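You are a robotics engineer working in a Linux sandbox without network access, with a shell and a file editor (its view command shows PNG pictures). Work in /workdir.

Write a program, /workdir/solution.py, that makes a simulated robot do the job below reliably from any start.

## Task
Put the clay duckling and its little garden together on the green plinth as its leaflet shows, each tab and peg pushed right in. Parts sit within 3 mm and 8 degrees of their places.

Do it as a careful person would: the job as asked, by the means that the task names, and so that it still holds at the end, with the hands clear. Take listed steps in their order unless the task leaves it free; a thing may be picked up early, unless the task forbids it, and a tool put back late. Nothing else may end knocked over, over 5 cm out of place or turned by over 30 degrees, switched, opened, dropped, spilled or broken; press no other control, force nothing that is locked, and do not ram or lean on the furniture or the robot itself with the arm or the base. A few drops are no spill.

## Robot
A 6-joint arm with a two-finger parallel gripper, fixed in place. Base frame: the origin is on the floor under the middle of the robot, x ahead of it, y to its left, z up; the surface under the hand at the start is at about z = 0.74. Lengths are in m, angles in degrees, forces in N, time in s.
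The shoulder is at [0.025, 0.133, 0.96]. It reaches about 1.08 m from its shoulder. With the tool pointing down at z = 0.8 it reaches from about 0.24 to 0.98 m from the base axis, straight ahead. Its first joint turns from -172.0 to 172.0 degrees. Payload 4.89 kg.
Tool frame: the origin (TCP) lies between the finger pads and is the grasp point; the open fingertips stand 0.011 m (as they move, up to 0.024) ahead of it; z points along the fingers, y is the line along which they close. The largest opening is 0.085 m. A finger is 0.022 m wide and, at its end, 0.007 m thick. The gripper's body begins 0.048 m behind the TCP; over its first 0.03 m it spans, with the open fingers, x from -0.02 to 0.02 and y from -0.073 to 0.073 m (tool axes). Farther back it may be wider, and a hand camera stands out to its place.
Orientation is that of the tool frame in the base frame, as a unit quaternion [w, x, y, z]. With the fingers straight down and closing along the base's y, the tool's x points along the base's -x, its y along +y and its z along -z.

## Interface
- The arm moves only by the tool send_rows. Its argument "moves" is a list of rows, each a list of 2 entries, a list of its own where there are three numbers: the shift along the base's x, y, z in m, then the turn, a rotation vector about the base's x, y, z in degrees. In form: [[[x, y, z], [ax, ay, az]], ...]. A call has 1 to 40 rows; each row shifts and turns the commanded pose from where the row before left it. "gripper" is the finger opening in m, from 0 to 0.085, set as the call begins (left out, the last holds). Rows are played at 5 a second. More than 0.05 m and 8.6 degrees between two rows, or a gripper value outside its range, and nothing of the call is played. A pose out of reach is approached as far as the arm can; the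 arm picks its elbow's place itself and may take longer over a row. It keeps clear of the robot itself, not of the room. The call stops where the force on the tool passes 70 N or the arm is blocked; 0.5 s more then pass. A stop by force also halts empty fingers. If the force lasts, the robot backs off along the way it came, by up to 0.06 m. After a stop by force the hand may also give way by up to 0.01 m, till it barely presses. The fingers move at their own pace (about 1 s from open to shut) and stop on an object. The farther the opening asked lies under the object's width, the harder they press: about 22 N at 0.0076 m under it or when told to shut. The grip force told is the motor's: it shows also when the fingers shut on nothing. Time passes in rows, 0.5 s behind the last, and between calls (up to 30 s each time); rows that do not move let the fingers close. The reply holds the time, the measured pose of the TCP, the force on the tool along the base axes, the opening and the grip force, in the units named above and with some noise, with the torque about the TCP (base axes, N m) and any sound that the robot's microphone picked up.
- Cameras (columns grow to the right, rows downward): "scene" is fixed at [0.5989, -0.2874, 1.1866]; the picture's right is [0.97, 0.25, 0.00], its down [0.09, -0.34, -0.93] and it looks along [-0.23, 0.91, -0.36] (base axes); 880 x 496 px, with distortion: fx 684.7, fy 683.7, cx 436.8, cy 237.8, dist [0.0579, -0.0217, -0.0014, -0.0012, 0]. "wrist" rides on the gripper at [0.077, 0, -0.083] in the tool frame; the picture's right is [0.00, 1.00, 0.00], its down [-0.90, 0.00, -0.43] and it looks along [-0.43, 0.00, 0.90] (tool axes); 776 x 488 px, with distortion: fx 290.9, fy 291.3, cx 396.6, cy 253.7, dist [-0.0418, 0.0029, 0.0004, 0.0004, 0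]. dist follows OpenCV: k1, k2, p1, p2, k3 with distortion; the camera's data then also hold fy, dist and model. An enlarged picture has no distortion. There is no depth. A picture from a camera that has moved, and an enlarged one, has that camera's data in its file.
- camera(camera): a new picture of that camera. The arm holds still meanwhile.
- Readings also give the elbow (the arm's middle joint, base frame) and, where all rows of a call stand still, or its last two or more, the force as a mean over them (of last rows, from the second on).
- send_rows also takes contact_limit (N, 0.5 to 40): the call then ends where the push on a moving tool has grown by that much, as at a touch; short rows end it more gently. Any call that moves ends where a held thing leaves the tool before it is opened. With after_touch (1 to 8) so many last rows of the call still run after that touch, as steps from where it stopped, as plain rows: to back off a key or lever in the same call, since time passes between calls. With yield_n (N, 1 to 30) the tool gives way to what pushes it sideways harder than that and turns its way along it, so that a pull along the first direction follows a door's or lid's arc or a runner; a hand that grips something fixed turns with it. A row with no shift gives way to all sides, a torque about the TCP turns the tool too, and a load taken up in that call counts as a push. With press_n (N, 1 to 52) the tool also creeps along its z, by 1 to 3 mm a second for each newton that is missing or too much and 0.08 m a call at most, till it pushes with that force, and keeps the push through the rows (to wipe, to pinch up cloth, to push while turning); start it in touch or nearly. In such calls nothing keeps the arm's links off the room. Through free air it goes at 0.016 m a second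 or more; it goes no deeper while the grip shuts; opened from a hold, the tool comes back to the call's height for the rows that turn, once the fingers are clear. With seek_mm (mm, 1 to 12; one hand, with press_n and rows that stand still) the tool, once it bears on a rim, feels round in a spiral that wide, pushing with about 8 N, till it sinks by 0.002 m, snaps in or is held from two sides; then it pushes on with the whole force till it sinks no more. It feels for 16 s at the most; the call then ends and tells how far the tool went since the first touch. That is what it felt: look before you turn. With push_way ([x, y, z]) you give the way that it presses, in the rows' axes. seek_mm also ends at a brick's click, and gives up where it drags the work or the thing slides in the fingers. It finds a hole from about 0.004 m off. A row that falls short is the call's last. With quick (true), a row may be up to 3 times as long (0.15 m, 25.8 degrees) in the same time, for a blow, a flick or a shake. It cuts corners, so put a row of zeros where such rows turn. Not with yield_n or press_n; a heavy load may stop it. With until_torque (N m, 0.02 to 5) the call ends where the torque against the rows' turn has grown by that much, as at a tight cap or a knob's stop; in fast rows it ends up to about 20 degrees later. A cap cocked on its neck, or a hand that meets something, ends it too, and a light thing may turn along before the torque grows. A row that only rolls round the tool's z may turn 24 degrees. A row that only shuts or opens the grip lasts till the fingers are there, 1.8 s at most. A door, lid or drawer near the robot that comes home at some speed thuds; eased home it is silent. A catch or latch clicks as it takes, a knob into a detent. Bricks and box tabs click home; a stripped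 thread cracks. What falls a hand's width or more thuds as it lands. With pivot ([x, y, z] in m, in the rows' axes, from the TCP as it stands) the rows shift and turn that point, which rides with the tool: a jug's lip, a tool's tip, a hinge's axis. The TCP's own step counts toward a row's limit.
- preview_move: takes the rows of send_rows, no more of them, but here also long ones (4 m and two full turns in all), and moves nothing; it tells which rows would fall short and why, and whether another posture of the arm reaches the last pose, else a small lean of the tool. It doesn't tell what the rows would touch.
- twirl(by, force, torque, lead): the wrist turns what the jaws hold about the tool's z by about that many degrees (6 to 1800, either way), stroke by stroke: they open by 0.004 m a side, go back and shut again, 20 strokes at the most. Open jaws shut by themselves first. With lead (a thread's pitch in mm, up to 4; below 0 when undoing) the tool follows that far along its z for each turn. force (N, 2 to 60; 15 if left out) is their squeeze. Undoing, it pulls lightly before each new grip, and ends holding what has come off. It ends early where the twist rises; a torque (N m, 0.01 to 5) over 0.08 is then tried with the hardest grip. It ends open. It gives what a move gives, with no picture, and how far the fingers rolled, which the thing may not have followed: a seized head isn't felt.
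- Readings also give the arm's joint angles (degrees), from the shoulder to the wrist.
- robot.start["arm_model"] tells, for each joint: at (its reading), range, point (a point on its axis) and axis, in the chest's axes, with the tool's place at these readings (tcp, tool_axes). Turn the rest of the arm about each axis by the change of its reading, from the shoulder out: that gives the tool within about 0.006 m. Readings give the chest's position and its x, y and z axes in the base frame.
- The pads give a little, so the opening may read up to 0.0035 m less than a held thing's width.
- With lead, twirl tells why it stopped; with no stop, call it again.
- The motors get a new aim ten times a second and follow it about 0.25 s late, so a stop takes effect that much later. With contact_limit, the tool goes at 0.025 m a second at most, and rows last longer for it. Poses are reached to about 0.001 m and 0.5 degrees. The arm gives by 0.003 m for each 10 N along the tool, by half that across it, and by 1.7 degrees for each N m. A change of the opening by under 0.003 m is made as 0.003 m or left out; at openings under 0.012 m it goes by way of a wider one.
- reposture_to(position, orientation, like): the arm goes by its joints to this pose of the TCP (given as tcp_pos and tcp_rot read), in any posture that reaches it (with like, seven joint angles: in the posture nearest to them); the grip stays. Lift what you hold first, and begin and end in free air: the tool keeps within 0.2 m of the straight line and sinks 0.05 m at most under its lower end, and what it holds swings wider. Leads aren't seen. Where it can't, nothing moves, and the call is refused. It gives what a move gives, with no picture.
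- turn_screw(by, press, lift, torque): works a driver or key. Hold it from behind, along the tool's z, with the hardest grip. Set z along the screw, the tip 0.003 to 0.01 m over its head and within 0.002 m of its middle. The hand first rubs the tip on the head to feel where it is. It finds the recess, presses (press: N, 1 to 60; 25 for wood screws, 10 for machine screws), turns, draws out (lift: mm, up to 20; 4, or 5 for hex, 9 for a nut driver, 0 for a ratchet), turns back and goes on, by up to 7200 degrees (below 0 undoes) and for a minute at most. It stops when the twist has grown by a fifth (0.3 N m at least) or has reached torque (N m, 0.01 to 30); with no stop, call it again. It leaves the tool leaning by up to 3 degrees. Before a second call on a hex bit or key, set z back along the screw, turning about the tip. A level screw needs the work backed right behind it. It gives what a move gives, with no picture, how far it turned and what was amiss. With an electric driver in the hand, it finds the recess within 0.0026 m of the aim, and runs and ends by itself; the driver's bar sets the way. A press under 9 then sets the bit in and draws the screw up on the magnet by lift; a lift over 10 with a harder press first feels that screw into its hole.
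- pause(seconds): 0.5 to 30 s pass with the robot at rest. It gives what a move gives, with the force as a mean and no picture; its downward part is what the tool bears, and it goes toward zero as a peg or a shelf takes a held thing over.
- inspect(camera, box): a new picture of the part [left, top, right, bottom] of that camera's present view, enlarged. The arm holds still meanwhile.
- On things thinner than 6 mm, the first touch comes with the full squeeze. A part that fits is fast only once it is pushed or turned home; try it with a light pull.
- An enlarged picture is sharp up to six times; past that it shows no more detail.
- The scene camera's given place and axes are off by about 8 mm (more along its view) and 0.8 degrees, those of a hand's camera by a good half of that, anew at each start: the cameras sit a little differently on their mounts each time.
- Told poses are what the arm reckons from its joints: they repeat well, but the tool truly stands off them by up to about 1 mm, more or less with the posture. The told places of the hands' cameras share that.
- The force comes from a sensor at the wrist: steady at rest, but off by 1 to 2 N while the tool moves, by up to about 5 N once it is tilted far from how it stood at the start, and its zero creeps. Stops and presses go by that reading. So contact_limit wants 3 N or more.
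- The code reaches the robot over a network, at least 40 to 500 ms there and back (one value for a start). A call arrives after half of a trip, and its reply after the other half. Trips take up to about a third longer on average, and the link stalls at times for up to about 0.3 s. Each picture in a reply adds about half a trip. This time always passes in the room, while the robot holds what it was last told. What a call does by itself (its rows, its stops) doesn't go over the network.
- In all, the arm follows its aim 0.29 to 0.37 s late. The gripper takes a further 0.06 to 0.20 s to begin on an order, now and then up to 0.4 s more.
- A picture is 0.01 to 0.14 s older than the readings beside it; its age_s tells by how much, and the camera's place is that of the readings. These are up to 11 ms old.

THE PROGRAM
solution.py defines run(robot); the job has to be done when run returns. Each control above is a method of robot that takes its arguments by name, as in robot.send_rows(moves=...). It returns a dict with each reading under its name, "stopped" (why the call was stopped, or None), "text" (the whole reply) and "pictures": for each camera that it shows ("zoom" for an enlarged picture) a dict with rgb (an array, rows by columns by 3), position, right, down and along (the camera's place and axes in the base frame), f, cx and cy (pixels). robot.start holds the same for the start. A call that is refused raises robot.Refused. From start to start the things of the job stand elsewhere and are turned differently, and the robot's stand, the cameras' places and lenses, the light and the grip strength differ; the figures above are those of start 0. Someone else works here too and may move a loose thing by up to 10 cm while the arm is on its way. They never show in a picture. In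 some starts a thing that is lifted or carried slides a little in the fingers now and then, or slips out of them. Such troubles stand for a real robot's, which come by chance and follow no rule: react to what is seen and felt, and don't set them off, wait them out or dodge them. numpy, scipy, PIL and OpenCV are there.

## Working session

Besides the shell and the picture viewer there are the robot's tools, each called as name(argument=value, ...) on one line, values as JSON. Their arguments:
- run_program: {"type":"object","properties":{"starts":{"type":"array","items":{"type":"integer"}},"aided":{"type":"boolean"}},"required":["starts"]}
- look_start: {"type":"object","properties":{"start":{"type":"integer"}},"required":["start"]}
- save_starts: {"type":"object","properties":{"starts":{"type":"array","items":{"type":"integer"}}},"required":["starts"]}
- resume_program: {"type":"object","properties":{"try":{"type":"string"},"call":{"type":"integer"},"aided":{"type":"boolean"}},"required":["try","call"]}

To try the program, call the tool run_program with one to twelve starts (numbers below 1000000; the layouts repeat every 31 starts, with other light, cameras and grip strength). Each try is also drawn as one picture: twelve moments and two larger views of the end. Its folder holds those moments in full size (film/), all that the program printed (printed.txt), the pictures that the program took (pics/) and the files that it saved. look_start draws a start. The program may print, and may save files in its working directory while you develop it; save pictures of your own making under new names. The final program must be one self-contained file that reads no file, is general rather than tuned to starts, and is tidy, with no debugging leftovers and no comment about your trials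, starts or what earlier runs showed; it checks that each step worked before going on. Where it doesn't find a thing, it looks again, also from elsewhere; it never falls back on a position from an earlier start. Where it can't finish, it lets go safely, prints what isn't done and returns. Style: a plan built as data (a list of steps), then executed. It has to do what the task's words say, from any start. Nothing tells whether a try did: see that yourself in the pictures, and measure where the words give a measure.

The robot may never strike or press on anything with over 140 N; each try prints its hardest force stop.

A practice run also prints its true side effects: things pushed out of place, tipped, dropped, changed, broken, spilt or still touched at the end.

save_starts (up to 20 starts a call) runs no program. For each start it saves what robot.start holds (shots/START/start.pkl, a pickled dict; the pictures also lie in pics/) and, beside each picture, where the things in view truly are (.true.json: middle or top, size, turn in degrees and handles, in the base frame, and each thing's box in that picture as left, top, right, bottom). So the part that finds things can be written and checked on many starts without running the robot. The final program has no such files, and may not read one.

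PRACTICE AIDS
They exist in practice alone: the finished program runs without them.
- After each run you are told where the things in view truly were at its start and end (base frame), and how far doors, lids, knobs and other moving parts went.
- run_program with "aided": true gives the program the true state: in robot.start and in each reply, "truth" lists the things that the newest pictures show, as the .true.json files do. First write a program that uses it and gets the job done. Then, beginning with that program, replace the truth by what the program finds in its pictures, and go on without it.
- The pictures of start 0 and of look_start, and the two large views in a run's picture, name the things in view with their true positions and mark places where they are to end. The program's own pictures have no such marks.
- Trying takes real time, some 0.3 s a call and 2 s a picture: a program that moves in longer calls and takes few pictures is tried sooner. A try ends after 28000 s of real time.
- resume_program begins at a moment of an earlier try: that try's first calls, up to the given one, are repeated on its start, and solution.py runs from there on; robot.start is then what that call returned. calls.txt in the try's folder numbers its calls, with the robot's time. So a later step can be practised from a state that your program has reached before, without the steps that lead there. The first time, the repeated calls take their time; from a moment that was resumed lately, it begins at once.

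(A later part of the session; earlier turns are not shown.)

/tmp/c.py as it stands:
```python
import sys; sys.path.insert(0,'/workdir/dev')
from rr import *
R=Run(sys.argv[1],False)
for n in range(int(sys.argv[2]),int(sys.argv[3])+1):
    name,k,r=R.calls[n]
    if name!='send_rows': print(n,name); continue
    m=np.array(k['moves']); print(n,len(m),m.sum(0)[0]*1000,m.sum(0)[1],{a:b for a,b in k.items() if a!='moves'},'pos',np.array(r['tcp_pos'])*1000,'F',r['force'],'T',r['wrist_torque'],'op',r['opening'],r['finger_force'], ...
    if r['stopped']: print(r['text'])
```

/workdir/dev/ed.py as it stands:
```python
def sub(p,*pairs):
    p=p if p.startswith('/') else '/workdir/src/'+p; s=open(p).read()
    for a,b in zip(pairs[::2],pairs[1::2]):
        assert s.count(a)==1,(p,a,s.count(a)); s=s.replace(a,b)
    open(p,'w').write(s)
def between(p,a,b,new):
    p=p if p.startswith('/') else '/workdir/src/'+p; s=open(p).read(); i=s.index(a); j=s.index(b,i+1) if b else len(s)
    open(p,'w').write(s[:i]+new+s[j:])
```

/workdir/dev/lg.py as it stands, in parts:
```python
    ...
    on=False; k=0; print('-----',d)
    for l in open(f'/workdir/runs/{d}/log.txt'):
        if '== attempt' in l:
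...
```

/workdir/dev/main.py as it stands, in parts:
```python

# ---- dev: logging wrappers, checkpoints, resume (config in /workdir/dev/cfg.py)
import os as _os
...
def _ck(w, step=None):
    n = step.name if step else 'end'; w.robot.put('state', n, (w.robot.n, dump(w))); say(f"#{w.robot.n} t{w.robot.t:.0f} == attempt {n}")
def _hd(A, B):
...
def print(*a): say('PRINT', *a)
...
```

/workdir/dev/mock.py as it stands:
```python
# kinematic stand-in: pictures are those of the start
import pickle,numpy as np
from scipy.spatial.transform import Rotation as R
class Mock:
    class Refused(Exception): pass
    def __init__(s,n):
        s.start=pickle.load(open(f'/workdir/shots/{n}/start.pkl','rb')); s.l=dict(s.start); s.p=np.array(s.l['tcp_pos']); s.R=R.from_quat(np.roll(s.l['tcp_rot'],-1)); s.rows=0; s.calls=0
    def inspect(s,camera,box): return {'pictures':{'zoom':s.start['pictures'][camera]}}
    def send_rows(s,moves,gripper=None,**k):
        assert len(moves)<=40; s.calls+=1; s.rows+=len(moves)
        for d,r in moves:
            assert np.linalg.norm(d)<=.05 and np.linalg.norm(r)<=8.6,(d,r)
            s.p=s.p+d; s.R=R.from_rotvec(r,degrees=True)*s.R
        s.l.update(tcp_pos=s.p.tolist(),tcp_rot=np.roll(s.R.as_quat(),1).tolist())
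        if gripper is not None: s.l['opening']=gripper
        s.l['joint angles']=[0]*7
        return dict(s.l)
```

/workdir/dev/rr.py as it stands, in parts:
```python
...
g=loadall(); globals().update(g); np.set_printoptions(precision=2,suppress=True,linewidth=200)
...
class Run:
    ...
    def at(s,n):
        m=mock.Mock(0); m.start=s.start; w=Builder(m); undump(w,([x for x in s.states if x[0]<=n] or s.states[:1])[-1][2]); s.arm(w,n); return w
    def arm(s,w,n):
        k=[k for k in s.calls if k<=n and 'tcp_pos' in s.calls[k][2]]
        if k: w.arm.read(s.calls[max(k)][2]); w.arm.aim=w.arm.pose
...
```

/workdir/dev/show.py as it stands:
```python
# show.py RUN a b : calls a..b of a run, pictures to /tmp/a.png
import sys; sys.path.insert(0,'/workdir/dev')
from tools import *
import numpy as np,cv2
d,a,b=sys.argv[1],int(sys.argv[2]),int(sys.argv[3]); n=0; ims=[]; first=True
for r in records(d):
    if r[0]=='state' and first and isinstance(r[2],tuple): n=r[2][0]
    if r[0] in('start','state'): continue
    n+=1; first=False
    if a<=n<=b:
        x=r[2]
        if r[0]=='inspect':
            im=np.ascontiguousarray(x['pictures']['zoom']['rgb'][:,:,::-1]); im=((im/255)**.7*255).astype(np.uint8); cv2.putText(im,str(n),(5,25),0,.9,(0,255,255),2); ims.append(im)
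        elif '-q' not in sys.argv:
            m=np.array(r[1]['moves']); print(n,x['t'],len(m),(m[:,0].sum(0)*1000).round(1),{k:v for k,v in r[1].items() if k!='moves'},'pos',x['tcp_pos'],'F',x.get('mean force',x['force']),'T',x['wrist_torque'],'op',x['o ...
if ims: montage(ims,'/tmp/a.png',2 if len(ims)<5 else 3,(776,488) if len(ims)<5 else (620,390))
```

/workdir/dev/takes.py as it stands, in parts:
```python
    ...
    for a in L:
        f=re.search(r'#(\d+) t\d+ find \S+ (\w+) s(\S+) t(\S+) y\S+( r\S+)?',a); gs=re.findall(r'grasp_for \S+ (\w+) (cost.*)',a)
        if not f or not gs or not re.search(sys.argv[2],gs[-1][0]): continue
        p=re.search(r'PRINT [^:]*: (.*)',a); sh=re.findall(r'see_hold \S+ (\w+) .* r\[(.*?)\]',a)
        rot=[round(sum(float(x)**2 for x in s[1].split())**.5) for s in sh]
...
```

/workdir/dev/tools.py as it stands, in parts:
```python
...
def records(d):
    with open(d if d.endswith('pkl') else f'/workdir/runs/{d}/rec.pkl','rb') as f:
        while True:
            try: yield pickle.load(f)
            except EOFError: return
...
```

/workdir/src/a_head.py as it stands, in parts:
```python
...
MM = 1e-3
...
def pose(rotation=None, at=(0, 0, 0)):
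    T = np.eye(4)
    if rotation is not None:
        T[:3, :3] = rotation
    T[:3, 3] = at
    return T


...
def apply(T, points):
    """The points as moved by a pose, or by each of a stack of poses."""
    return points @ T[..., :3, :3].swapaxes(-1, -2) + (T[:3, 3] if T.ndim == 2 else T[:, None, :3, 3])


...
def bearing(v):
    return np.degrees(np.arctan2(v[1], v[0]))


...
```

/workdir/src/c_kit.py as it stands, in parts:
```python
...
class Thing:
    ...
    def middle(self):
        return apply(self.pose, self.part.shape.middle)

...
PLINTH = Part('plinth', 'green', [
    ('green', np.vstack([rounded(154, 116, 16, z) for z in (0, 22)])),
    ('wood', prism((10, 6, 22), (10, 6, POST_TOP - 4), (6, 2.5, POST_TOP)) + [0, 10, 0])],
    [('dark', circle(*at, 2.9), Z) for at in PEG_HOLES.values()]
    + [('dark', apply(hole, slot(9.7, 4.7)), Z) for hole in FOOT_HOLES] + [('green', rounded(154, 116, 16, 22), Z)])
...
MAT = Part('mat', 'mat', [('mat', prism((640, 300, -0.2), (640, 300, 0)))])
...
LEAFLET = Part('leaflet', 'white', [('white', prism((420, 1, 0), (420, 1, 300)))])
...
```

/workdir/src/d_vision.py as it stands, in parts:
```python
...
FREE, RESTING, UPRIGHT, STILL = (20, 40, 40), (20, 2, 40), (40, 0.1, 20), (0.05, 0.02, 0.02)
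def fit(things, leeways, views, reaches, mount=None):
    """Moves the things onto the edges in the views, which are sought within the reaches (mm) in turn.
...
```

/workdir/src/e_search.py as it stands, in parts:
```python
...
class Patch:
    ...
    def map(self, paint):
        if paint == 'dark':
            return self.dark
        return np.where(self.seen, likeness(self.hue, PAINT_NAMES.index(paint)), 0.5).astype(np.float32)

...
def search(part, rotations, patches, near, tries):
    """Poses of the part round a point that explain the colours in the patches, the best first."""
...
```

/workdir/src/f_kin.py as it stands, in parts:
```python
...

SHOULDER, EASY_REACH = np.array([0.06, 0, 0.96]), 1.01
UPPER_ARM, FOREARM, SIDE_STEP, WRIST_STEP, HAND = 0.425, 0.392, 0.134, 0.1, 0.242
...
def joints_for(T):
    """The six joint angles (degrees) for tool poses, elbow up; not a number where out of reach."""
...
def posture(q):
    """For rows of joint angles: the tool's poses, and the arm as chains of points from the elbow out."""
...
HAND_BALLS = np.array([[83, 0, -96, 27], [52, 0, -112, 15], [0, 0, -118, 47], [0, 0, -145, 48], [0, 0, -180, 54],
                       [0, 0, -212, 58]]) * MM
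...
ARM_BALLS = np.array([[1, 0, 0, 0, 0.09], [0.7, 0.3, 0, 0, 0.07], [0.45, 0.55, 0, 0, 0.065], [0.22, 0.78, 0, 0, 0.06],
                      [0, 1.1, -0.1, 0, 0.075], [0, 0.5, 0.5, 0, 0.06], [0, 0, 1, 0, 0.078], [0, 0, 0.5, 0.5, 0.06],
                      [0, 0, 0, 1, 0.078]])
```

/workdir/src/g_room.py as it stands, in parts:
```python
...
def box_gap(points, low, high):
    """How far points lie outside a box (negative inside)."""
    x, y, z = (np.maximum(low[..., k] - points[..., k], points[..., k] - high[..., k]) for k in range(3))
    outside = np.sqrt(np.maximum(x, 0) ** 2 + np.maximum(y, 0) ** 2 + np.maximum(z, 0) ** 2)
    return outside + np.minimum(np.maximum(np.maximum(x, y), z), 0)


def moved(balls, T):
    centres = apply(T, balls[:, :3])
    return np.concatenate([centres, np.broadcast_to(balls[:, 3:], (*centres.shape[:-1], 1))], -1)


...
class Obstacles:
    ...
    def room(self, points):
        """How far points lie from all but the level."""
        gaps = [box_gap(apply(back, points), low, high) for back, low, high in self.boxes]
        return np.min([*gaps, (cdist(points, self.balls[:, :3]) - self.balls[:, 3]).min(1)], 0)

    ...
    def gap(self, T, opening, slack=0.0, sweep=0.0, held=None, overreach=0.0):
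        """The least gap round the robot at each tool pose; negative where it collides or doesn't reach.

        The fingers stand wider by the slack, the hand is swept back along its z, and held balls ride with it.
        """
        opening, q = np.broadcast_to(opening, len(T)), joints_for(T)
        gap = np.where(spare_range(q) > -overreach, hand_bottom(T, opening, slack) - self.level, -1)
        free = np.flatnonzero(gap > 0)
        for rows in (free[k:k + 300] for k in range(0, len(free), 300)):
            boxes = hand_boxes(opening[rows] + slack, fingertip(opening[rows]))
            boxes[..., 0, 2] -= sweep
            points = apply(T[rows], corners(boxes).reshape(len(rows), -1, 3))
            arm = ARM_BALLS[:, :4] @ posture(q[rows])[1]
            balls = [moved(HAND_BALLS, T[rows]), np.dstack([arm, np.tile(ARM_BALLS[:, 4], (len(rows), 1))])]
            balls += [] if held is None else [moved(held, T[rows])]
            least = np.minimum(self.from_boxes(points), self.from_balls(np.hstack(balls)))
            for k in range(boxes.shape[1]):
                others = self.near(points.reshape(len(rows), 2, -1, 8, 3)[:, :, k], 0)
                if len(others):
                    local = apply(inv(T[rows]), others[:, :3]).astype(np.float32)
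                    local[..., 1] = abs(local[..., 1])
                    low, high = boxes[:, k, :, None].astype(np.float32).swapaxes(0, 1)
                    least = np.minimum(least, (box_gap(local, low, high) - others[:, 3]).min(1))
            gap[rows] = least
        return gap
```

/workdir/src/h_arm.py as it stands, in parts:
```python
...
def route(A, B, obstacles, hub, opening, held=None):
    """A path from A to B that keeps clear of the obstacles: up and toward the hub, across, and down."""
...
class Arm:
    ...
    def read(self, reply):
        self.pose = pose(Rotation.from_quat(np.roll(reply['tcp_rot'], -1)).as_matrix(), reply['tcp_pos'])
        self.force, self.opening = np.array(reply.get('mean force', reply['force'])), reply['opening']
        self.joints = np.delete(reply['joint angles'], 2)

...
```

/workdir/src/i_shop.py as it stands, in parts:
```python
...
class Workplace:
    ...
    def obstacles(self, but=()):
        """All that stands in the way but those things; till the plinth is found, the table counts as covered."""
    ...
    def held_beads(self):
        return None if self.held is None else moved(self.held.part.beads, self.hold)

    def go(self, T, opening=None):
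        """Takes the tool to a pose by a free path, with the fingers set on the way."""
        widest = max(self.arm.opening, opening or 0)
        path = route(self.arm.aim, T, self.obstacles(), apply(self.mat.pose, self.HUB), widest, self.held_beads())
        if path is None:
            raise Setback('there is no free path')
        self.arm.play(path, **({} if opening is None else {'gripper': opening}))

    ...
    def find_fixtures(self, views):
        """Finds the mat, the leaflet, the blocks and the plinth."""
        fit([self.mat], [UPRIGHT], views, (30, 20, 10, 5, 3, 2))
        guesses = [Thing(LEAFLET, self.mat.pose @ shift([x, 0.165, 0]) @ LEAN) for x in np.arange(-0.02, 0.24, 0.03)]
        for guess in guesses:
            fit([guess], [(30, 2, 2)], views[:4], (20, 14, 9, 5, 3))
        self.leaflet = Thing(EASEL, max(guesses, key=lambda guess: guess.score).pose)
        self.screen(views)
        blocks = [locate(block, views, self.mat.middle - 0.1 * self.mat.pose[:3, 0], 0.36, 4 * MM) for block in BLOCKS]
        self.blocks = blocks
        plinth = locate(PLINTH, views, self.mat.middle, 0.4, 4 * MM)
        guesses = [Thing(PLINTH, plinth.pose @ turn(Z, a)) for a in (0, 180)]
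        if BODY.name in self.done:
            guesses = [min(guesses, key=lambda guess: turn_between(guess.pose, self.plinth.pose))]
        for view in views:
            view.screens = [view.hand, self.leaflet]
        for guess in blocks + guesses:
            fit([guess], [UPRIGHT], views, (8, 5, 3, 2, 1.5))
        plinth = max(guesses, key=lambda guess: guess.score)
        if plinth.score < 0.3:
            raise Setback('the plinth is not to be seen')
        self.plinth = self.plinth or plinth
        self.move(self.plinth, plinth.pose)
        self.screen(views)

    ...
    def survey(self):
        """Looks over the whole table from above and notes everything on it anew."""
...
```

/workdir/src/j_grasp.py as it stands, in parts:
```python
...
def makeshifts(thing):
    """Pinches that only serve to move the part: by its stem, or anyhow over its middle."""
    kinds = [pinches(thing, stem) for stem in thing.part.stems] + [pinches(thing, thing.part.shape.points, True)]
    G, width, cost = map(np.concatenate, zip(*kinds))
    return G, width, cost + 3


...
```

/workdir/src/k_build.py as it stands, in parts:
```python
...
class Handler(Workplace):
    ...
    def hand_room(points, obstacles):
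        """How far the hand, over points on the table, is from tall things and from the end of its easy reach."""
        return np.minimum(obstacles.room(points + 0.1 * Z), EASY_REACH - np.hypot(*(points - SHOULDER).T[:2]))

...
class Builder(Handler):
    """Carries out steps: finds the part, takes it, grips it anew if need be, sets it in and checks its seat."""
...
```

```bash
cd /workdir && cat > /tmp/e5.py <<'E'
import sys,re,glob,pickle; sys.path.insert(0,'/workdir/dev')
from tools import *
import numpy as np
out=[]
for d in sorted(glob.glob('/workdir/runs/0[13][09]_start*')+glob.glob('/workdir/runs/020_start*')):
    d=d.split('/')[-1]
    if d[:3] not in('019','020','030'): continue
    try: L=open(f'/workdir/runs/{d}/log.txt').read().split('== attempt')
    except: continue
    found={}; mat=None
    for r in records(d):
        if r[0]=='state' and r[1]=='found': found.setdefault(r[2][0],r[2][1])
    fs=[]
    for a in L:
        f=re.search(r'#(\d+) t\d+ find \S+ (\w+) s(\S+) t(\S+) y\S+( r\S+)?',a); gs=re.findall(r'grasp_for \S+ (\w+) (cost.*)',a); p=re.search(r'PRINT [^:]*: (.*)',a)
        if not f: continue
        s=found.get(int(f[1]))
        if s is None: continue
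        c=[t for t in s['loose'] if t[0]==f[2] and abs(t[2]-float(f[3]))<.0051]
        if not c: continue
        fs.append((int(f[1]),f[2],f[4],f[5] or '',gs[-1][1] if gs else '',p[1] if p else '',c[0][1],s))
    for a,b in zip(fs,fs[1:]):
        if a[5] and a[1]==b[1]:
            # displacement: nearest same-kind thing in b that has no counterpart in a
            mid=lambda T:T[:3,3]+T[:3,2]*(.023 if a[1]=='wing' else .014)
            old=[mid(t[1]) for t in a[7]['loose'] if t[0]==a[1] and t[1] is not a[6]]
            new=[mid(t[1]) for t in b[7]['loose'] if t[0]==a[1]]
            new=[x for x in new if all(np.linalg.norm(x-o)>.005 for o in old)]
            if new:
                dist=min(np.linalg.norm(x-mid(a[6])) for x in new)
                print(f"{dist*1000:4.0f}",d,a[0],a[1],'t'+a[2],a[3],re.sub(r' y\[.*|goal ','',a[4]),a[5][-30:],flush=True)
E
time python3 /tmp/e5.py > /tmp/disp.txt; sort -rn /tmp/disp.txt | head -50; wc -l /tmp/disp.txt
```

```text
 671 019_start37 590 wing t101.9  r5 cost 15.1 w9.1 lean 38>38 z0.753 t102 wing has turned in the fingers
 483 019_start44 265 toadstool t0.4  cost 0.1 w27.2 lean 15>15 z0.751 t0 e toadstool does not sit right
 458 030_start50 873 hat t0.2  cost 0.4/0.2 w28.6 lean 30>30 z0.854 t0 cannot be set in as it is held
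 378 019_start44 30 foot t49.3  cost 3.8 w22.3 lean 53>3 z0.751 t0 the plinth is not where it was
 375 019_start39 97 foot t45.3  cost 11.1 w22.0 lean 37>37 z0.741 t45  the held thing left the tool)
 354 019_start42 690 beak t77.4  cost 1.5 w19.0 lean 0>7 z0.832 t72 the beak does not go in
 331 019_start32 456 wing t82.4  r-13 cost 10.1 w22.6 lean 15>15 z0.791 t59  the held thing left the tool)
 301 030_start1073 135 toadstool t0.8  cost 0.0/0.0 w27.0 lean 8>8 z0.750 t0 e toadstool does not sit right
 278 030_start1005 455 wing t101.8  r6 cost 7.0/5.5 w22.5 lean 37>5 z0.790 t61  the held thing left the tool)
 211 030_start52 483 wing t83.3  r18 cost 16.2/6.3 w22.2 lean 22>11 z0.756 t102  the held thing left the tool)
 189 030_start50 31 foot t44.5  cost 3.0/2.1 w23.3 lean 45>0 z0.751 t0 the plinth is not where it was
 172 019_start44 788 bobble t0.1  cost 0.1 w17.2 lean 0>0 z0.870 t0 cannot be set in as it is held
 168 019_start39 268 foot t162.7  cost 30.4 w24.4 lean 22>62 z0.755 t79  the held thing left the tool)
 148 019_start40 476 wing t96.7  r-12 cost 9.8 w22.1 lean 60>27 z0.789 t61  the held thing left the tool)
 145 019_start32 382 wing t96.7  r-11 cost 6.4 w22.4 lean 60>23 z0.791 t59  the held thing left the tool)
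 109 030_start24 768 wing t83.0  r17 cost 23.0/5.8 w45.8 lean 30>30 z0.747 t83  the held thing left the tool)
 103 030_start1197 144 toadstool t1.2  cost 0.0/0.0 w27.0 lean 8>9 z0.750 t0  toadstool is not where it was
  98 030_start81 216 tulip t86.6  cost 1.5/1.2 w18.6 lean 45>42 z0.750 t0 ulip has turned in the fingers
  98 030_start1073 179 tulip t86.8  cost 1.6/1.2 w18.6 lean 45>42 z0.750 t0 ulip has turned in the fingers
  84 030_start19 227 egg t0.2  cost 0.0/0.0 w21.8 lean 0>0 z0.750 t0 the egg is not where it was
  71 019_start34 294 body t0.2  cost 0.4 w53.4 lean 30>30 z0.762 t0 the body is not where it was
  60 030_start1005 491 wing t102.3  r-4 cost 14.0/5.2 w44.7 lean 0>0 z0.753 t102 the fingers missed the wing
  60 019_start41 93 foot t49.5  cost 16.7 w22.9 lean 45>45 z0.742 t49  the held thing left the tool)
  54 030_start24 364 foot t163.3  cost 24.2/6.9 w22.5 lean 38>62 z0.750 t64  the held thing left the tool)
  53 019_start45 517 collar t0.2  cost 1.6 w44.3 lean 0>0 z0.810 t0 the collar is not where it was
  25 019_start37 66 foot t155.6  cost 29.2 w22.1 lean 45>64 z0.757 t71 the fingers missed the foot
  18 030_start1005 116 foot t165.1  cost 25.3/7.1 w23.1 lean 45>42 z0.754 t79 the fingers missed the foot
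  18 019_start39 642 wing t101.7  r6 cost 8.4 w22.4 lean 30>11 z0.790 t61  the held thing left the tool)
  17 030_start50 654 wing t83.3  r18 cost 35.8/11.1 w22.1 lean 22>12 z0.756 t102 wing has turned in the fingers
  16 030_start1005 100 foot t162.8  cost 28.1/6.9 w22.5 lean 45>39 z0.752 t79 the fingers missed the foot
  16 019_start39 127 foot t162.9  cost 22.0 w23.2 lean 31>60 z0.753 t74 the fingers missed the foot
  14 030_start21 465 wing t101.5  r5 cost 11.7/3.9 w45.3 lean 7>7 z0.756 t102 the fingers missed the wing
  14 019_start37 575 wing t82.8  r18 cost 26.1 w22.1 lean 37>58 z0.756 t102 the fingers missed the wing
  13 030_start81 554 wing t82.8  r17 cost 14.0/11.5 w22.4 lean 24>7 z0.791 t59 the fingers missed the wing
  13 030_start125 371 wing t83.0  r17 cost 18.5/5.3 w42.7 lean 0>22 z0.761 t102  the held thing left the tool)
  13 019_start40 435 wing t83.2  r17 cost 16.0 w22.3 lean 2>21 z0.756 t102 the fingers missed the wing
  12 030_start52 467 wing t83.4  r17 cost 17.2/5.7 w44.0 lean 15>14 z0.761 t102 the fingers missed the wing
  12 030_start19 464 wing t83.9  r17 cost 22.1/9.8 w23.2 lean 45>26 z0.756 t102 the fingers missed the wing
  12 030_start125 423 wing t83.4  r18 cost 20.7/11.0 w9.9 lean 3>21 z0.753 t102 wing has turned in the fingers
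  12 019_start42 452 wing t102.1  r6 cost 8.2 w22.6 lean 60>18 z0.791 t61 the wing is not where it was
  12 019_start37 529 wing t82.2  r18 cost 20.5 w22.1 lean 30>51 z0.756 t102  the held thing left the tool)
  12 019_start32 442 wing t83.1  r17 cost 19.6 w22.2 lean 23>11 z0.756 t102 the fingers missed the wing
  11 030_start50 680 wing t82.7  r18 cost 36.0/12.1 w9.9 lean 3>21 z0.753 t102 wing has turned in the fingers
  11 030_start24 169 foot t162.7  cost 20.8/4.5 w23.2 lean 30>60 z0.750 t74 the fingers missed the foot
  11 019_start39 218 foot t162.8  cost 31.0 w22.2 lean 30>64 z0.758 t74 the fingers missed the foot
  10 030_start19 432 wing t83.8  r17 cost 20.1/6.6 w44.6 lean 23>15 z0.761 t102 the fingers missed the wing
  10 019_start42 485 wing t83.0  r18 cost 29.7 w22.1 lean 23>13 z0.756 t102 the fingers missed the wing
   9 019_start42 417 wing t83.2  r18 cost 23.0 w21.8 lean 23>13 z0.791 t61 the fingers missed the wing
   9 019_start34 693 beak t78.2  cost 8.3 w30.9 lean 0>0 z0.742 t78 the fingers missed the beak
   8 030_start81 508 wing t83.4  r17 cost 24.0/12.1 w23.7 lean 45>25 z0.756 t102 the fingers missed the wing
179 /tmp/disp.txt
real	0m8.330s
user	0m1.013s
sys	0m1.791s
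```

```bash
cd /workdir && python3 - <<'E'
exec(open('/workdir/dev/ed.py').read())
sub('j_grasp.py','''    """Pinches that only serve to move the part: by its stem, or anyhow over its middle."""
''','''    """Pinches that only serve to move the part: by its stem, or anyhow over its middle.

    They are best made from straight above, since a part that is squeezed out flies the way the fingers point.
    """
''',"    return G, width, cost + 3\n","    return G, width, cost + 3 + 10 * np.linalg.norm((thing.pose @ G)[:, :2, 2], axis=1)\n")
sub('k_build.py',"""        return np.minimum(obstacles.room(points + 0.1 * Z), EASY_REACH - np.hypot(*(points - SHOULDER).T[:2]))""",
"""        return np.minimum(obstacles.room(points + 0.1 * Z), 0.4 * (EASY_REACH - np.hypot(*(points - SHOULDER).T[:2])))""")
sub('f_kin.py',"np.array([0.06, 0, 0.96]), 1.01","np.array([0.06, 0, 0.96]), 1.0")
E
head -8 runs/030_start81/log.txt | cut -c1-250; head -6 runs/030_start1197/log.txt | cut -c1-250; python3 dev/show.py 030_start81 1 19 | cut -c1-200 | head -12; sed -n 72,90p runs/030_start26/log.txt | cut -c1-200
```

```text
#0 t0 == attempt left foot
PRINT left foot: the plinth is not to be seen
#16 t31 == attempt left foot
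PRINT left foot: SVD did not converge
#32 t62 == attempt left foot
#58 t133 survey (31.8s) plinth s0.84 t0.0 y-7.1 [e[-0.5 -0.4 -0.2] t0 y-7.0]; tulip s0.52 t85.7 y70.7 [e[ 0.6 -1.5 -0. ] t86 y70.0]; body s0.64 t1.0 y48.8 [e[-1.  -0.4  0. ] t0 y49.0]; head s0.65 t0.5 y-41.1 [e[-1.  -0.3  0.6] t0 y-41.0]; wing s0.67 
#62 t155 follow (0.0s) True slotted block s0.92 t0.0 y0.0 d[0.49 0.03 0.29] r[-0.   -0.    0.04]
#62 t155 find (1.8s) foot s0.76 t44.7 y69.6 [e[-0.4  0.2  0.4] t44 y70.0]
#0 t0 == attempt left foot
PRINT left foot: the plinth is not to be seen
#16 t28 == attempt left foot
#42 t105 survey (66.0s) plinth s0.87 t0.0 y-7.1 [e[ 0.6 -1.1 -0.9] t0 y-7.0]; tulip s0.52 t85.1 y69.9 [e[ 2.2 -1.9 -1.1] t86 y70.0]; body s0.67 t0.6 y49.0 [e[ 0.1 -1.2 -0.3] t0 y49.0]; head s0.70 t0.7 y-40.2 [e[ 1.1 -1.1 -0.2] t0 y-41.0]; wing s0.67 
#46 t146 find (1.7s) foot s0.79 t44.7 y69.6 [e[ 0.7 -0.2  0.1] t44 y70.0]
#46 t146 grasp_for (0.9s) foot cost 3.0/2.1 w23.3 lean 45>0 goal z0.750 t0 y[1. 0. 0.]
3 8.4 31 [-210.1 -727.6   10.6] {'gripper': 0.085} pos [0.1537, -0.6989, 1.0786] F [-0.16, -0.4, 0.01] T [-0.01, -0.05, -0.01] op 0.0851 0.1  
5 12.6 11 [-197.    33.6 -116.2] {'gripper': 0.085} pos [-0.0435, -0.665, 0.9625] F [-0.96, -1.79, -0.37] T [0.25, -0.07, -0.14] op 0.0851 0.1  
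7 15.9 10 [ -30.6 -155.7   35.6] {'gripper': 0.085} pos [-0.074, -0.8213, 0.9983] F [-0.21, -0.57, 0.19] T [0.05, -0.07, -0.04] op 0.0851 0.1  
9 19.4 11 [236.5  15.6   0.9] {'gripper': 0.085} pos [0.1628, -0.8054, 0.9989] F [-0.27, -0.15, 0.08] T [-0.02, -0.12, 0.02] op 0.0851 0.1  
11 23.7 15 [197.2  27.6  -1.3] {'gripper': 0.085} pos [0.3596, -0.7778, 0.9982] F [0.28, 0.36, 0.07] T [-0.05, 0.01, -0.02] op 0.0851 0.0  
13 27.9 14 [ -1.6 263.9   1.2] {'gripper': 0.085} pos [0.3584, -0.5136, 0.9989] F [0.35, 0.64, -0.06] T [-0.15, -0.02, -0.01] op 0.0851 0.1  
15 31.4 11 [-207.     6.3   -1.3] {'gripper': 0.085} pos [0.1509, -0.5075, 0.9975] F [-0.29, 0.55, -0.05] T [-0.06, 0.01, 0.0] op 0.0851 0.1  
19 38.0 9 [ -12.5 -129.    82. ] {'gripper': 0.085} pos [0.1387, -0.6364, 1.0795] F [-0.47, 0.72, 0.26] T [-0.14, -0.07, 0.02] op 0.0851 0.0  
#178 t361 == attempt tulip
#182 t369 follow (0.0s) True drilled block s0.97 t0.1 y135.0 d[-0.08  0.73 -0.15] r[ 0.   0.  -0.1]
#182 t369 find (1.5s) tulip s0.77 t86.8 y134.3 [e[0.1 1.6 0.8] t86 y134.0]
#182 t369 grasp_for (6.8s) tulip cost 2.4/0.0 w18.6 lean 0>0 goal z0.747 t87 y[1. 0. 0.]
#187 t389 take (0.1s) opening 17.5
#189 t392 see_hold (0.2s) True tulip s0.77 t85.8 y135.5 [e[0.4 1.1 0.5] t86 y135.0] d[ 0.6  -0.05  0.24] r[-0.06 -0.81 -1.06]
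#189 t392 as_held (0.0s) cost 1.9
#195 t410 feel (0.0s) gone 2.8/5.4: 1.1:0.2/0.1 1.1:0.2/0.1 2.0:0.3/0.3 2.8:1.3/0.5
#197 t414 lay_down (5.9s) tulip s0.77 t86.7 y-150.1 [e[-1.4  0.   1.4] t86 y-151.0]
#197 t414 == attempt tulip
#201 t421 find (1.3s) tulip s0.73 t86.8 y-150.1 [e[-1.5  1.9  0.5] t86 y-151.0]
#201 t421 grasp_for (1.7s) tulip cost 1.8/1.5 w18.6 lean 53>34 goal z0.750 t0 y[1. 0. 0.]
PRINT tulip: the arm was stopped (stopped in row 16: the arm was blocked)
#202 t428 == attempt tulip
#206 t436 find (1.5s) tulip s0.77 t86.9 y-150.3 [e[-1.3  1.7  0.5] t86 y-151.0]
#206 t436 grasp_for (1.7s) tulip cost 3.2/2.5 w22.3 lean 60>56 goal z0.750 t0 y[ 0.61 -0.04  0.79]
#213 t451 feel (0.0s) gone 1.6/3.6: 1.1:0.2/0.3 1.0:0.1/0.2 1.6:2.2/0.1
#215 t453 take (0.1s) opening 19.5
#217 t456 see_hold (0.2s) True tulip s0.77 t86.2 y-149.6 [e[-1.4  3.1  1.1] t86 y-152.0] d[1.5  1.74 1.12] r[ 0.42 -0.73 -0.48]
```

View /tmp/a.png

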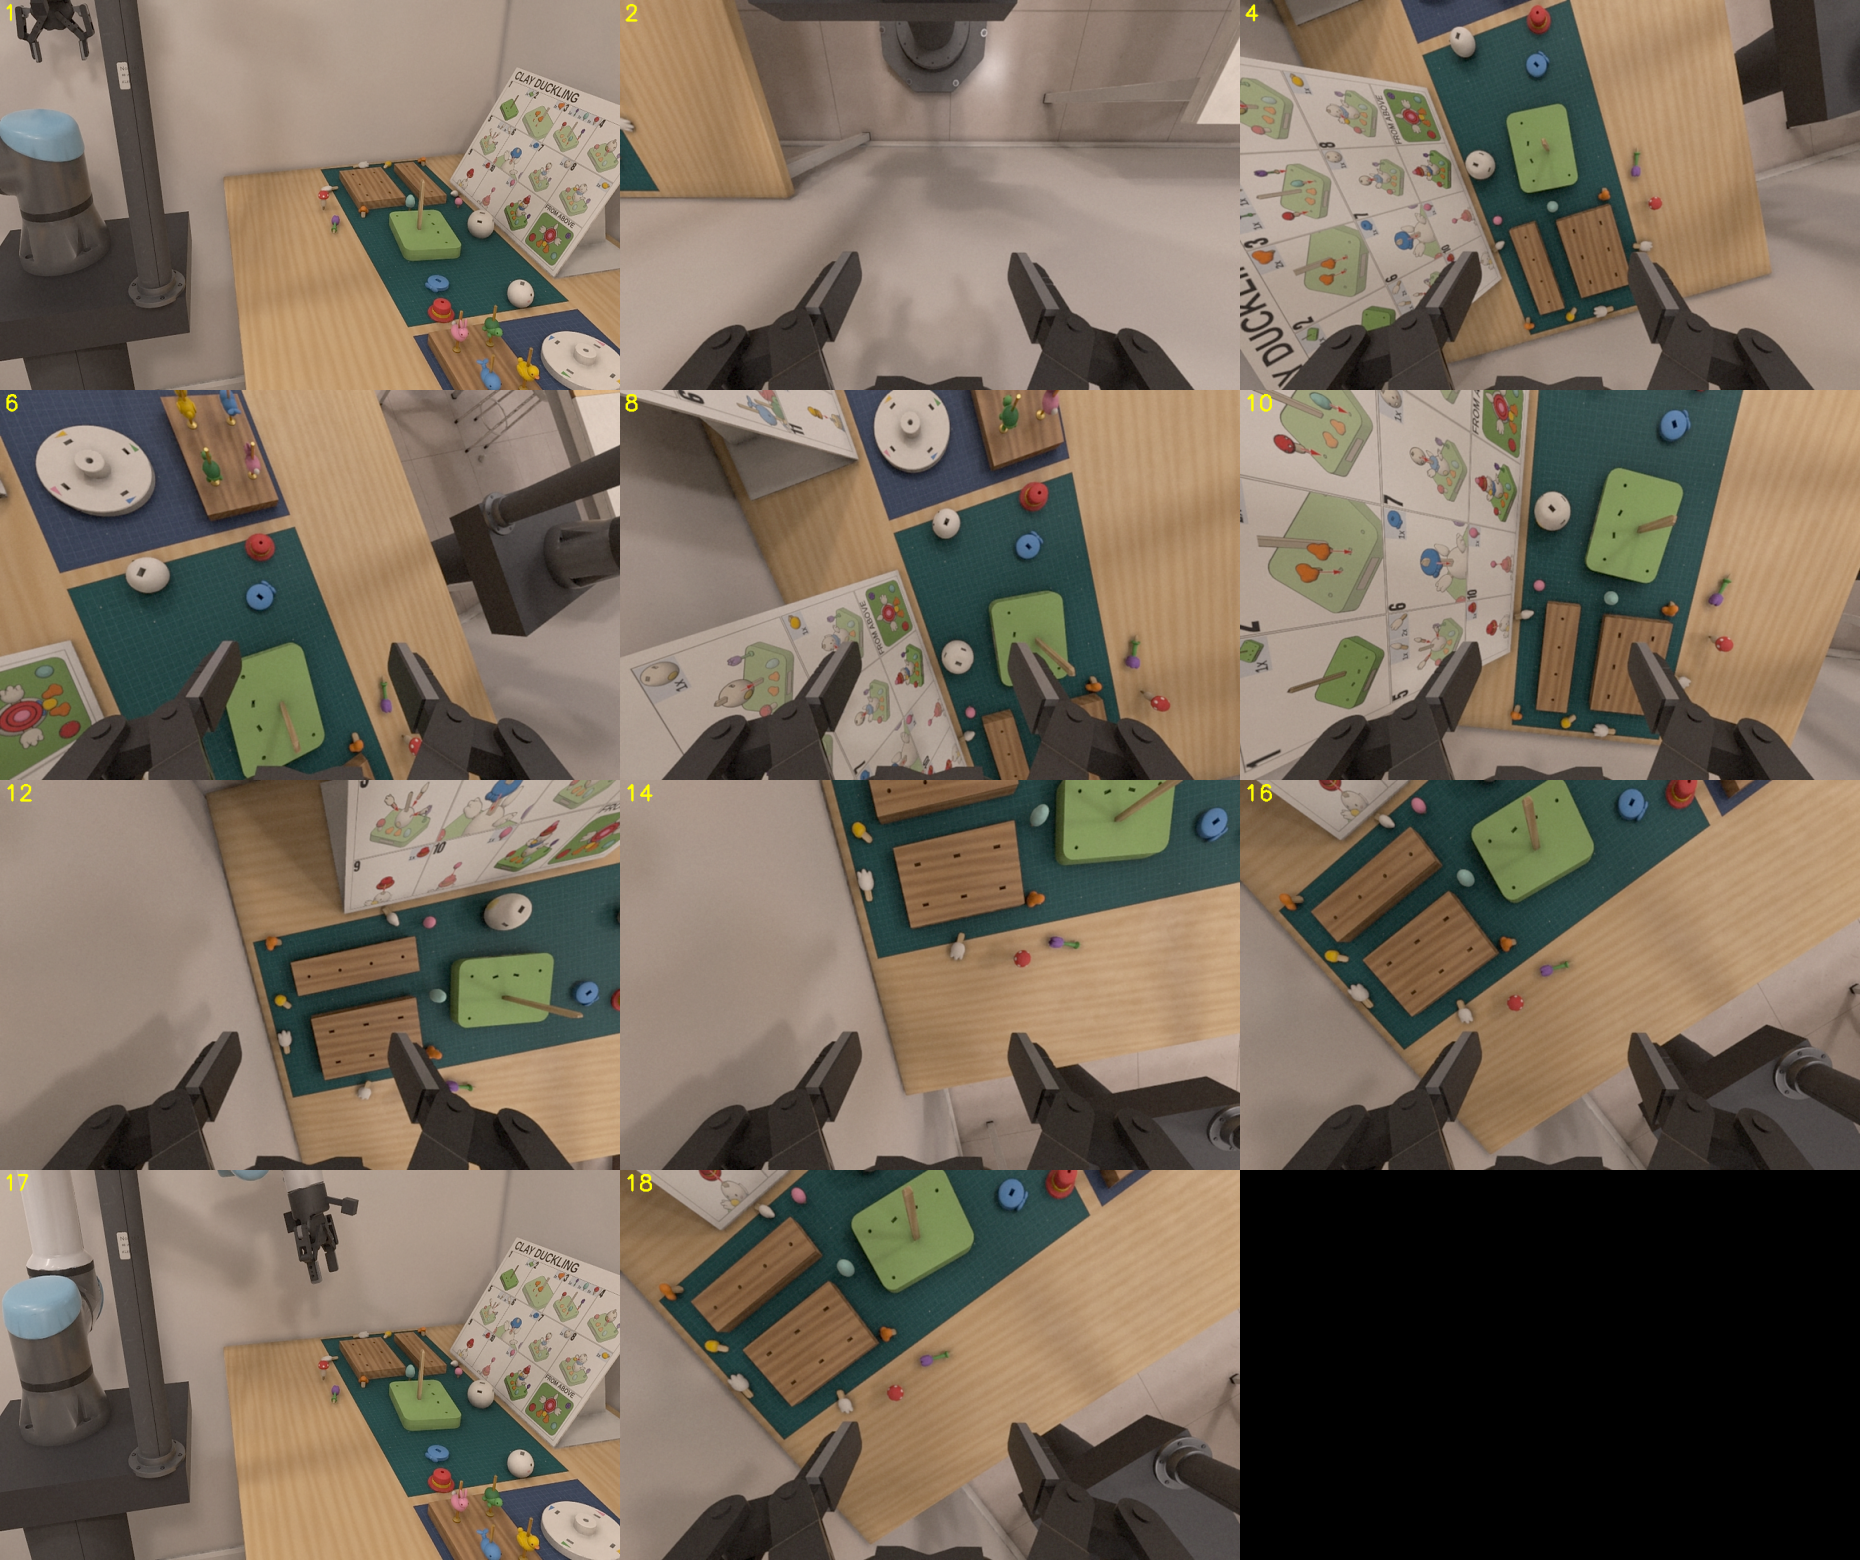

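```bash
cd /workdir && cat > /tmp/e6.py <<'E'
import sys; sys.path.insert(0,'/workdir/dev')
from rr import *
import traceback,warnings
class Replay:
    class Refused(Exception): pass
    def __init__(s,d,upto):
        s.calls=[]; 
        for r in records(d):
            if r[0]=='start': s.start=r[2]
            elif r[0]!='state': s.calls.append(r)
            if len(s.calls)>upto: break
        s.n=0
    def __getattr__(s,name):
        def call(**k):
            r=s.calls[s.n]; s.n+=1; assert r[0]==name,(r[0],name,s.n); return r[2]
        return call
if __name__=='__main__':
  w=Builder(Replay(sys.argv[1],60))
  G=Builder.find_fixtures.__globals__; loc=G['locate']; f0=G['fit']
  def loc2(part,*a): t=loc(part,*a); print('locate',part.name,round(t.score,2),t.middle*1000,round(bearing(t.pose[:3,0]))); return t
  def f2(things,*a,**k):
    r=f0(things,*a,**k)
    if things[0].part in (MAT,PLINTH,LEAFLET): print('  fit',things[0].part.name,round(things[0].score,2),things[0].middle*1000,round(bearing(things[0].pose[:3,0])))
    return r
  G['locate']=loc2; G['fit']=f2
  for k in range(2):
    try: w.survey()
    except Exception: traceback.print_exc(limit=-2)
    print(w.gains,w.robot.n); w.setbacks+=1
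E
python3 /tmp/e6.py 030_start81 2>&1 | cut -c1-200 | head -70
```

```text
Traceback (most recent call last):
  File "i_shop", line 249, in survey
  File "i_shop", line 196, in find_fixtures
Setback: the plinth is not to be seen
Traceback (most recent call last):
  File "h_arm", line 100, in play
  File "/tmp/e6.py", line 15, in call
    r=s.calls[s.n]; s.n+=1; assert r[0]==name,(r[0],name,s.n); return r[2]
                                   ^^^^^^^^^^
AssertionError: ('inspect', 'send_rows', 33)
locate mat 0.31 [ 148.  -732.   739.9] 0
locate mat 0.42 [ 134.  -718.   739.9] 0
  fit mat 0.78 [ 135.24 -719.81  738.51] 180
  fit mat 0.23 [ 132.54 -716.01  737.31] -179
  fit leaflet 0.26 [ 158.93 -958.19  868.18] -179
  fit leaflet 0.19 [ 118.09 -957.85  869.75] -180
  fit leaflet 0.53 [  82.96 -954.43  877.73] 180
  fit leaflet 0.53 [  82.92 -954.34  877.75] 180
  fit leaflet 0.22 [  30.01 -956.7   873.34] -180
  fit leaflet 0.25 [   9.79 -955.64  875.75] -180
  fit leaflet 0.4 [ -28.18 -954.15  878.06] -180
  fit leaflet 0.18 [ -56.67 -958.06  871.07] -179
  fit leaflet 0.38 [ -91.21 -954.09  877.66] 180
locate slotted block 0.96 [ 292.54 -658.82  750.  ] 0
locate drilled block 0.81 [ 292.54 -786.82  750.  ] 0
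locate plinth 0.79 [  56.54 -700.01  801.5 ] 174
  fit plinth 0.18 [  56.57 -698.91  796.61] 173
  fit plinth 0.22 [  56.66 -698.6   797.02] -7
{'wrist': array([0.96, 0.98, 0.96], dtype=float32), 'scene': 1.0} 16
locate mat 0.35 [ 148.  -716.   739.9] 2
locate mat 0.4 [ 134.  -718.   739.9] 0
  fit mat 0.8 [ 134.04 -715.13  738.3 ] 180
  fit mat 0.35 [ 132.77 -717.44  736.15] -180
  fit leaflet 0.24 [ 153.22 -958.84  869.45] 180
  fit leaflet 0.26 [ 123.28 -958.81  869.34] 180
  fit leaflet 0.36 [  92.   -958.81  869.09] 180
  fit leaflet 0.26 [  63.68 -958.46  869.22] 180
  fit leaflet 0.27 [  32.14 -958.27  869.17] 180
  fit leaflet 0.24 [   3.56 -958.34  868.85] 180
  fit leaflet 0.22 [ -30.32 -957.13  869.96] 180
  fit leaflet 0.21 [ -58.45 -957.47  869.32] 180
  fit leaflet 0.54 [ -92.71 -953.41  873.98] 180
locate slotted block 0.99 [ 292.77 -661.35  750.  ] 0
locate drilled block 0.81 [ 292.77 -789.35  750.  ] 0
locate plinth 0.82 [  56.77 -701.44  801.5 ] 172
  fit plinth 0.29 [  56.98 -701.69  799.5 ] 173
  fit plinth 0.32 [  56.71 -701.47  798.99] -7
{'wrist': array([0.97, 0.99, 0.98], dtype=float32), 'scene': 1.0} 33
```

```bash
cd /workdir && python3 /tmp/c.py 030_start26 202 202 | cut -c1-300; python3 - <<'E'
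import sys; sys.path.insert(0,'/workdir/dev')
from rr import *
R=Run('030_start26',False); w=R.at(201); T=w.arm.pose; P=[T]
for s,r in R.calls[202][1]['moves']:
    T=pose(Rotation.from_rotvec(np.radians(r)).as_matrix()@T[:3,:3],T[:3,3]+s); P.append(T)
P=np.array(P); q=joints_for(P); g=w.obstacles().gap(P,.03)
for k in range(len(P)): print(k,P[k,:3,3]*1000,q[k].round(),round(g[k]*1000,1))
print(R.calls[200][2]['joint angles'])
E
```

```text
202 16 [ 26.97   3.2  -57.52] [ -0.61 -39.95 -43.06] {'gripper': np.float64(0.027600000000000003)} pos [219.2 519.2 795.2] F [-2.2, 0.2, 2.2] T [0.17, -0.02, 0.23] op 0.0277 0.1 stopped in row 16: the arm was blocked; the commanded pose is now the measured one None
t: 428.2
tcp_pos: [0.2192, 0.5192, 0.7952]
tcp_rot: [0.222, 0.775, -0.45, 0.384]
force: [-2.2, 0.2, 2.2]
mean force: [-1.39, 0.08, 0.93]
wrist_torque: [0.17, -0.02, 0.23]
opening: 0.0277
finger_force: 0.1
joint angles: [73.5, 45.1, 0.0, 84.7, 87.6, 125.1, -32.2]
elbow: [0.1392, 0.2908, 1.2598]
joints allow a turn about the tool's z of: [200.0, -140.0]
the wrist leant on something, up to 36 N
chest position: [-0.0001, -0.0001, 0.9599]
chest axes: [[1.0, 0.0001, 0.0], [-0.0001, 1.0, 0.0], [0.0, 0.0, 1.0]]
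stops so far: 1
stopped in row 16: the arm was blocked; the commanded pose is now the measured one
0 [180.6 529.2 844.1] [ 73.  30.  97. 108. 114. -98.] 23.1
1 [180.6  529.2  849.01] [ 73.  30.  97. 107. 114. -98.] 23.1
2 [185.16 526.44 847.92] [ 73.  31.  96. 104. 115. -91.] 20.7
3 [189.73 523.77 847.13] [ 73.  32.  95. 102. 116. -84.] 18.3
4 [194.32 521.22 846.62] [ 73.  33.  93.  99. 118. -77.] 16.1
5 [198.94 518.81 846.4 ] [ 73.  34.  92.  97. 119. -70.] 13.9
6 [203.59 516.56 846.45] [ 73.  35.  91.  94. 120. -63.] 11.9
7 [208.28 514.49 846.74] [ 73.  36.  90.  92. 121. -55.] 9.9
8 [213.   512.63 847.28] [ 73.  37.  88.  89. 123. -48.] 8.1
9 [217.77 510.99 848.04] [ 73.  38.  87.  86. 124. -40.] 6.3
10 [222.57 509.6  849.01] [ 73.  39.  86.  84. 125. -33.] 4.7
11 [222.57 509.6  849.01] [ 73.  39.  86.  84. 125. -33.] 4.7
12 [217.57 517.2  828.2 ] [ 74.  42.  85.  85. 125. -32.] -4.2
13 [212.57 524.8  807.39] [ 74.  44.  84.  86. 125. -32.] -13.1
14 [207.57 532.4  786.58] [ 75.  47.  82.  87. 124. -31.] -22.0
15 [207.57 532.4  786.58] [ 75.  47.  82.  87. 124. -31.] -22.0
16 [207.57 532.4  786.58] [ 75.  47.  82.  87. 124. -31.] -22.0
[73.4, 30.4, 0.0, 97.5, 107.6, 114.1, -98.3]
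```

```bash
cd /workdir && cat > /tmp/e7.py <<'E'
import sys,glob,re; sys.path.insert(0,'/workdir/dev')
from rr import *
for d in sorted(glob.glob('/workdir/runs/0[123]*_start*/rec.pkl')):
    d=d.split('/')[-2]
    if d[:3]<'017': continue
    try: R=Run(d,False)
    except Exception as e: print(d,'ERR',e); continue
    st=[s for s in R.states if s[2].get('plinth')]
    if not st: continue
    w=R.at(st[0][0]); w.loose=[]; w.done={}
    ob=w.obstacles(); ns=[n for n,c in R.calls.items() if c[0]=='send_rows']
    T=np.array([pose(Rotation.from_quat(np.roll(R.calls[n][2]['tcp_rot'],-1)).as_matrix(),R.calls[n][2]['tcp_pos']) for n in ns]); q=joints_for(T); ok=np.isfinite(q).all(1)
    T,q,ns=T[ok],q[ok],np.array(ns)[ok]
    arm=ARM_BALLS[:,:4]@posture(q)[1]; B=np.hstack([moved(HAND_BALLS,T),np.dstack([arm,np.tile(ARM_BALLS[:,4],(len(T),1))])])
    G=np.array([(box_gap(apply(b,B[...,:3]),lo,hi)-B[...,3]) for b,lo,hi in ob.boxes[:7]])
    g=G.min((0,2)); bad=np.flatnonzero(g<-1*MM)
    lean=[(n,re.findall(r'.*leant.*',R.calls[n][2]['text'])) for n in R.calls if 'leant' in R.calls[n][2].get('text','')]
    if len(bad) or lean: print(d,[(int(ns[k]),round(g[k]*1000),tuple(map(int,np.unravel_index(G[:,k].argmin(),G[:,k].shape)))) for k in bad][:6],lean,flush=True)
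E
time python3 /tmp/e7.py 2>&1 | cut -c1-330; grep -l "leant" runs/021*/calls.txt | head
```

```text
017_start12 [(827, -6, (3, 14))] []
017_start14 [(345, -7, (0, 14))] []
017_start3 [(448, -5, (0, 14))] []
017_start6 [(354, -13, (5, 14))] []
017_start9 [(216, -4, (5, 14)), (790, -10, (5, 10))] []
018_start12 [(57, -13, (0, 14))] []
018_start9 [(195, -11, (5, 14)), (791, -30, (3, 14)), (945, -13, (3, 14))] []
019_start40 [(189, -10, (5, 14))] []
019_start43 [(226, -19, (0, 14))] [(226, ['the wrist leant on something, up to 39 N']), (228, ['the wrist leant on something, up to 32 N'])]
019_start45 [(299, -3, (0, 14))] []
020_start10 [(209, -16, (3, 14))] []
030_start1073 [(372, -10, (0, 14)), (374, -1, (0, 14))] []
030_start1197 [(391, -9, (0, 14))] []
030_start143 [(93, -9, (0, 14))] []
030_start19 [(271, -3, (0, 14)), (391, -2, (0, 14))] []
030_start26 [(202, -5, (0, 14))] [(202, ['the wrist leant on something, up to 36 N'])]
030_start50 [(147, -5, (0, 14)), (388, -2, (0, 14)), (623, -6, (0, 14))] []
real	0m9.190s
user	0m6.468s
sys	0m1.583s
```

```bash
cd /workdir && python3 - <<'E'
exec(open('/workdir/dev/ed.py').read())
sub('g_room.py',"""            balls += [] if held is None else [moved(held, T[rows])]
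""","""            balls += [b - sweep * T[rows, None, :, 2] for b in (balls[0][:, ::5], balls[1][:, -3:]) if sweep]
            balls += [] if held is None else [moved(held, T[rows])]
""")
sub('i_shop.py',"""        fit([self.mat], [UPRIGHT], views, (30, 20, 10, 5, 3, 2))
""","""        fit([self.mat], [UPRIGHT], views, (30, 20, 10, 5, 3, 2), mount=None if self.calibrated else (6, 0.6, 0.6))
        self.mounts['wrist'] = views[0].mount
""",
"""        widest = max(self.arm.opening, opening or 0)
        path = route(self.arm.aim, T, self.obstacles(), apply(self.mat.pose, self.HUB), widest, self.held_beads())
        if path is None:
""","""        obstacles, held, widest = self.obstacles(), self.held_beads(), max(self.arm.opening, opening or 0)
        path = route(self.arm.aim, T, obstacles, apply(self.mat.pose, self.HUB), widest, held)
        if path is None or obstacles.gap(T[None], self.arm.opening if opening is None else opening)[0] < -3 * MM:
""")
E
cat > /tmp/e8.py <<'E'
exec(open('/tmp/e6.py').read().split("if __name__")[0])
import glob
G=Builder.find_fixtures.__globals__; f0=G['fit']
class Stop(Exception): pass
for d in sys.argv[1:]:
  res=[]
  for use in (0,1):
    w=Builder(Replay(d,20)); log={}
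    def f2(things,l,v,r,mount=None):
        f0(things,l,v,r,mount if use else None); log.setdefault(things[0].part.name,[]).append(things[0].score)
    def stop(*a): raise Stop()
    G['fit']=f2; w.take_stock=stop
    try: w.survey()
    except Stop: pass
    except Exception as e: log['err']=[-1]; print(e)
    res.append(' '.join(f"{k[:7]} {(v[-1] if k=='mat' else max(v)):.2f}" for k,v in log.items())+(f" mount{w.mounts['wrist'][:3,3]*1000} z{w.mat.pose[2,3]*1000:.0f}" if use else ''))
  print(d,' | '.join(res),flush=True)
E
python3 /tmp/e8.py 030_start81 030_start1197 030_start21 030_start24 030_start26 030_start52 030_start1005 030_start1073 030_start125 030_start143 2>&1 | cut -c1-250
```

```text
the plinth is not to be seen
030_start81 mat 0.23 leaflet 0.53 slotted 0.53 drilled 0.53 plinth 0.22 err -1.00 | mat 0.85 leaflet 0.97 slotted 0.78 drilled 0.79 plinth 0.80 mount[ 3.04 -4.29  0.03] z739
the plinth is not to be seen
030_start1197 mat 0.24 leaflet 0.62 slotted 0.54 drilled 0.48 plinth 0.26 err -1.00 | mat 0.88 leaflet 0.98 slotted 0.83 drilled 0.87 plinth 0.86 mount[ 5.9  -1.74  6.13] z740
030_start21 mat 0.43 leaflet 0.74 slotted 0.54 drilled 0.44 plinth 0.51 | mat 0.79 leaflet 0.89 slotted 0.79 drilled 0.48 plinth 0.77 mount[ 2.5  -1.26 -2.3 ] z730
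030_start24 mat 0.33 leaflet 0.70 slotted 0.46 drilled 0.40 plinth 0.45 | mat 0.90 leaflet 0.94 slotted 0.86 drilled 0.86 plinth 0.85 mount[ 1.77 -1.55 -0.21] z740
030_start26 mat 0.56 leaflet 0.81 slotted 0.60 drilled 0.64 plinth 0.48 | mat 0.89 leaflet 0.99 slotted 0.88 drilled 0.91 plinth 0.86 mount[-0.05 -1.12  1.28] z745
030_start52 mat 0.55 leaflet 0.77 slotted 0.53 drilled 0.50 plinth 0.47 | mat 0.82 leaflet 0.93 slotted 0.84 drilled 0.72 plinth 0.82 mount[-0.77  2.87  0.98] z740
030_start1005 mat 0.44 leaflet 0.87 slotted 0.56 drilled 0.70 plinth 0.49 | mat 0.79 leaflet 0.95 slotted 0.82 drilled 0.87 plinth 0.84 mount[-1.47  0.37  2.41] z739
030_start1073 mat 0.41 leaflet 0.56 slotted 0.45 drilled 0.37 plinth 0.38 | mat 0.86 leaflet 0.94 slotted 0.86 drilled 0.90 plinth 0.86 mount[-2.55 -1.96 -2.43] z738
030_start125 mat 0.69 leaflet 0.88 slotted 0.51 drilled 0.73 plinth 0.48 | mat 0.92 leaflet 0.97 slotted 0.77 drilled 0.82 plinth 0.80 mount[-3.02  5.79  4.11] z740
030_start143 mat 0.51 leaflet 0.85 slotted 0.45 drilled 0.59 plinth 0.50 | mat 0.87 leaflet 0.94 slotted 0.76 drilled 0.74 plinth 0.77 mount[2.72 1.93 3.46] z741
```

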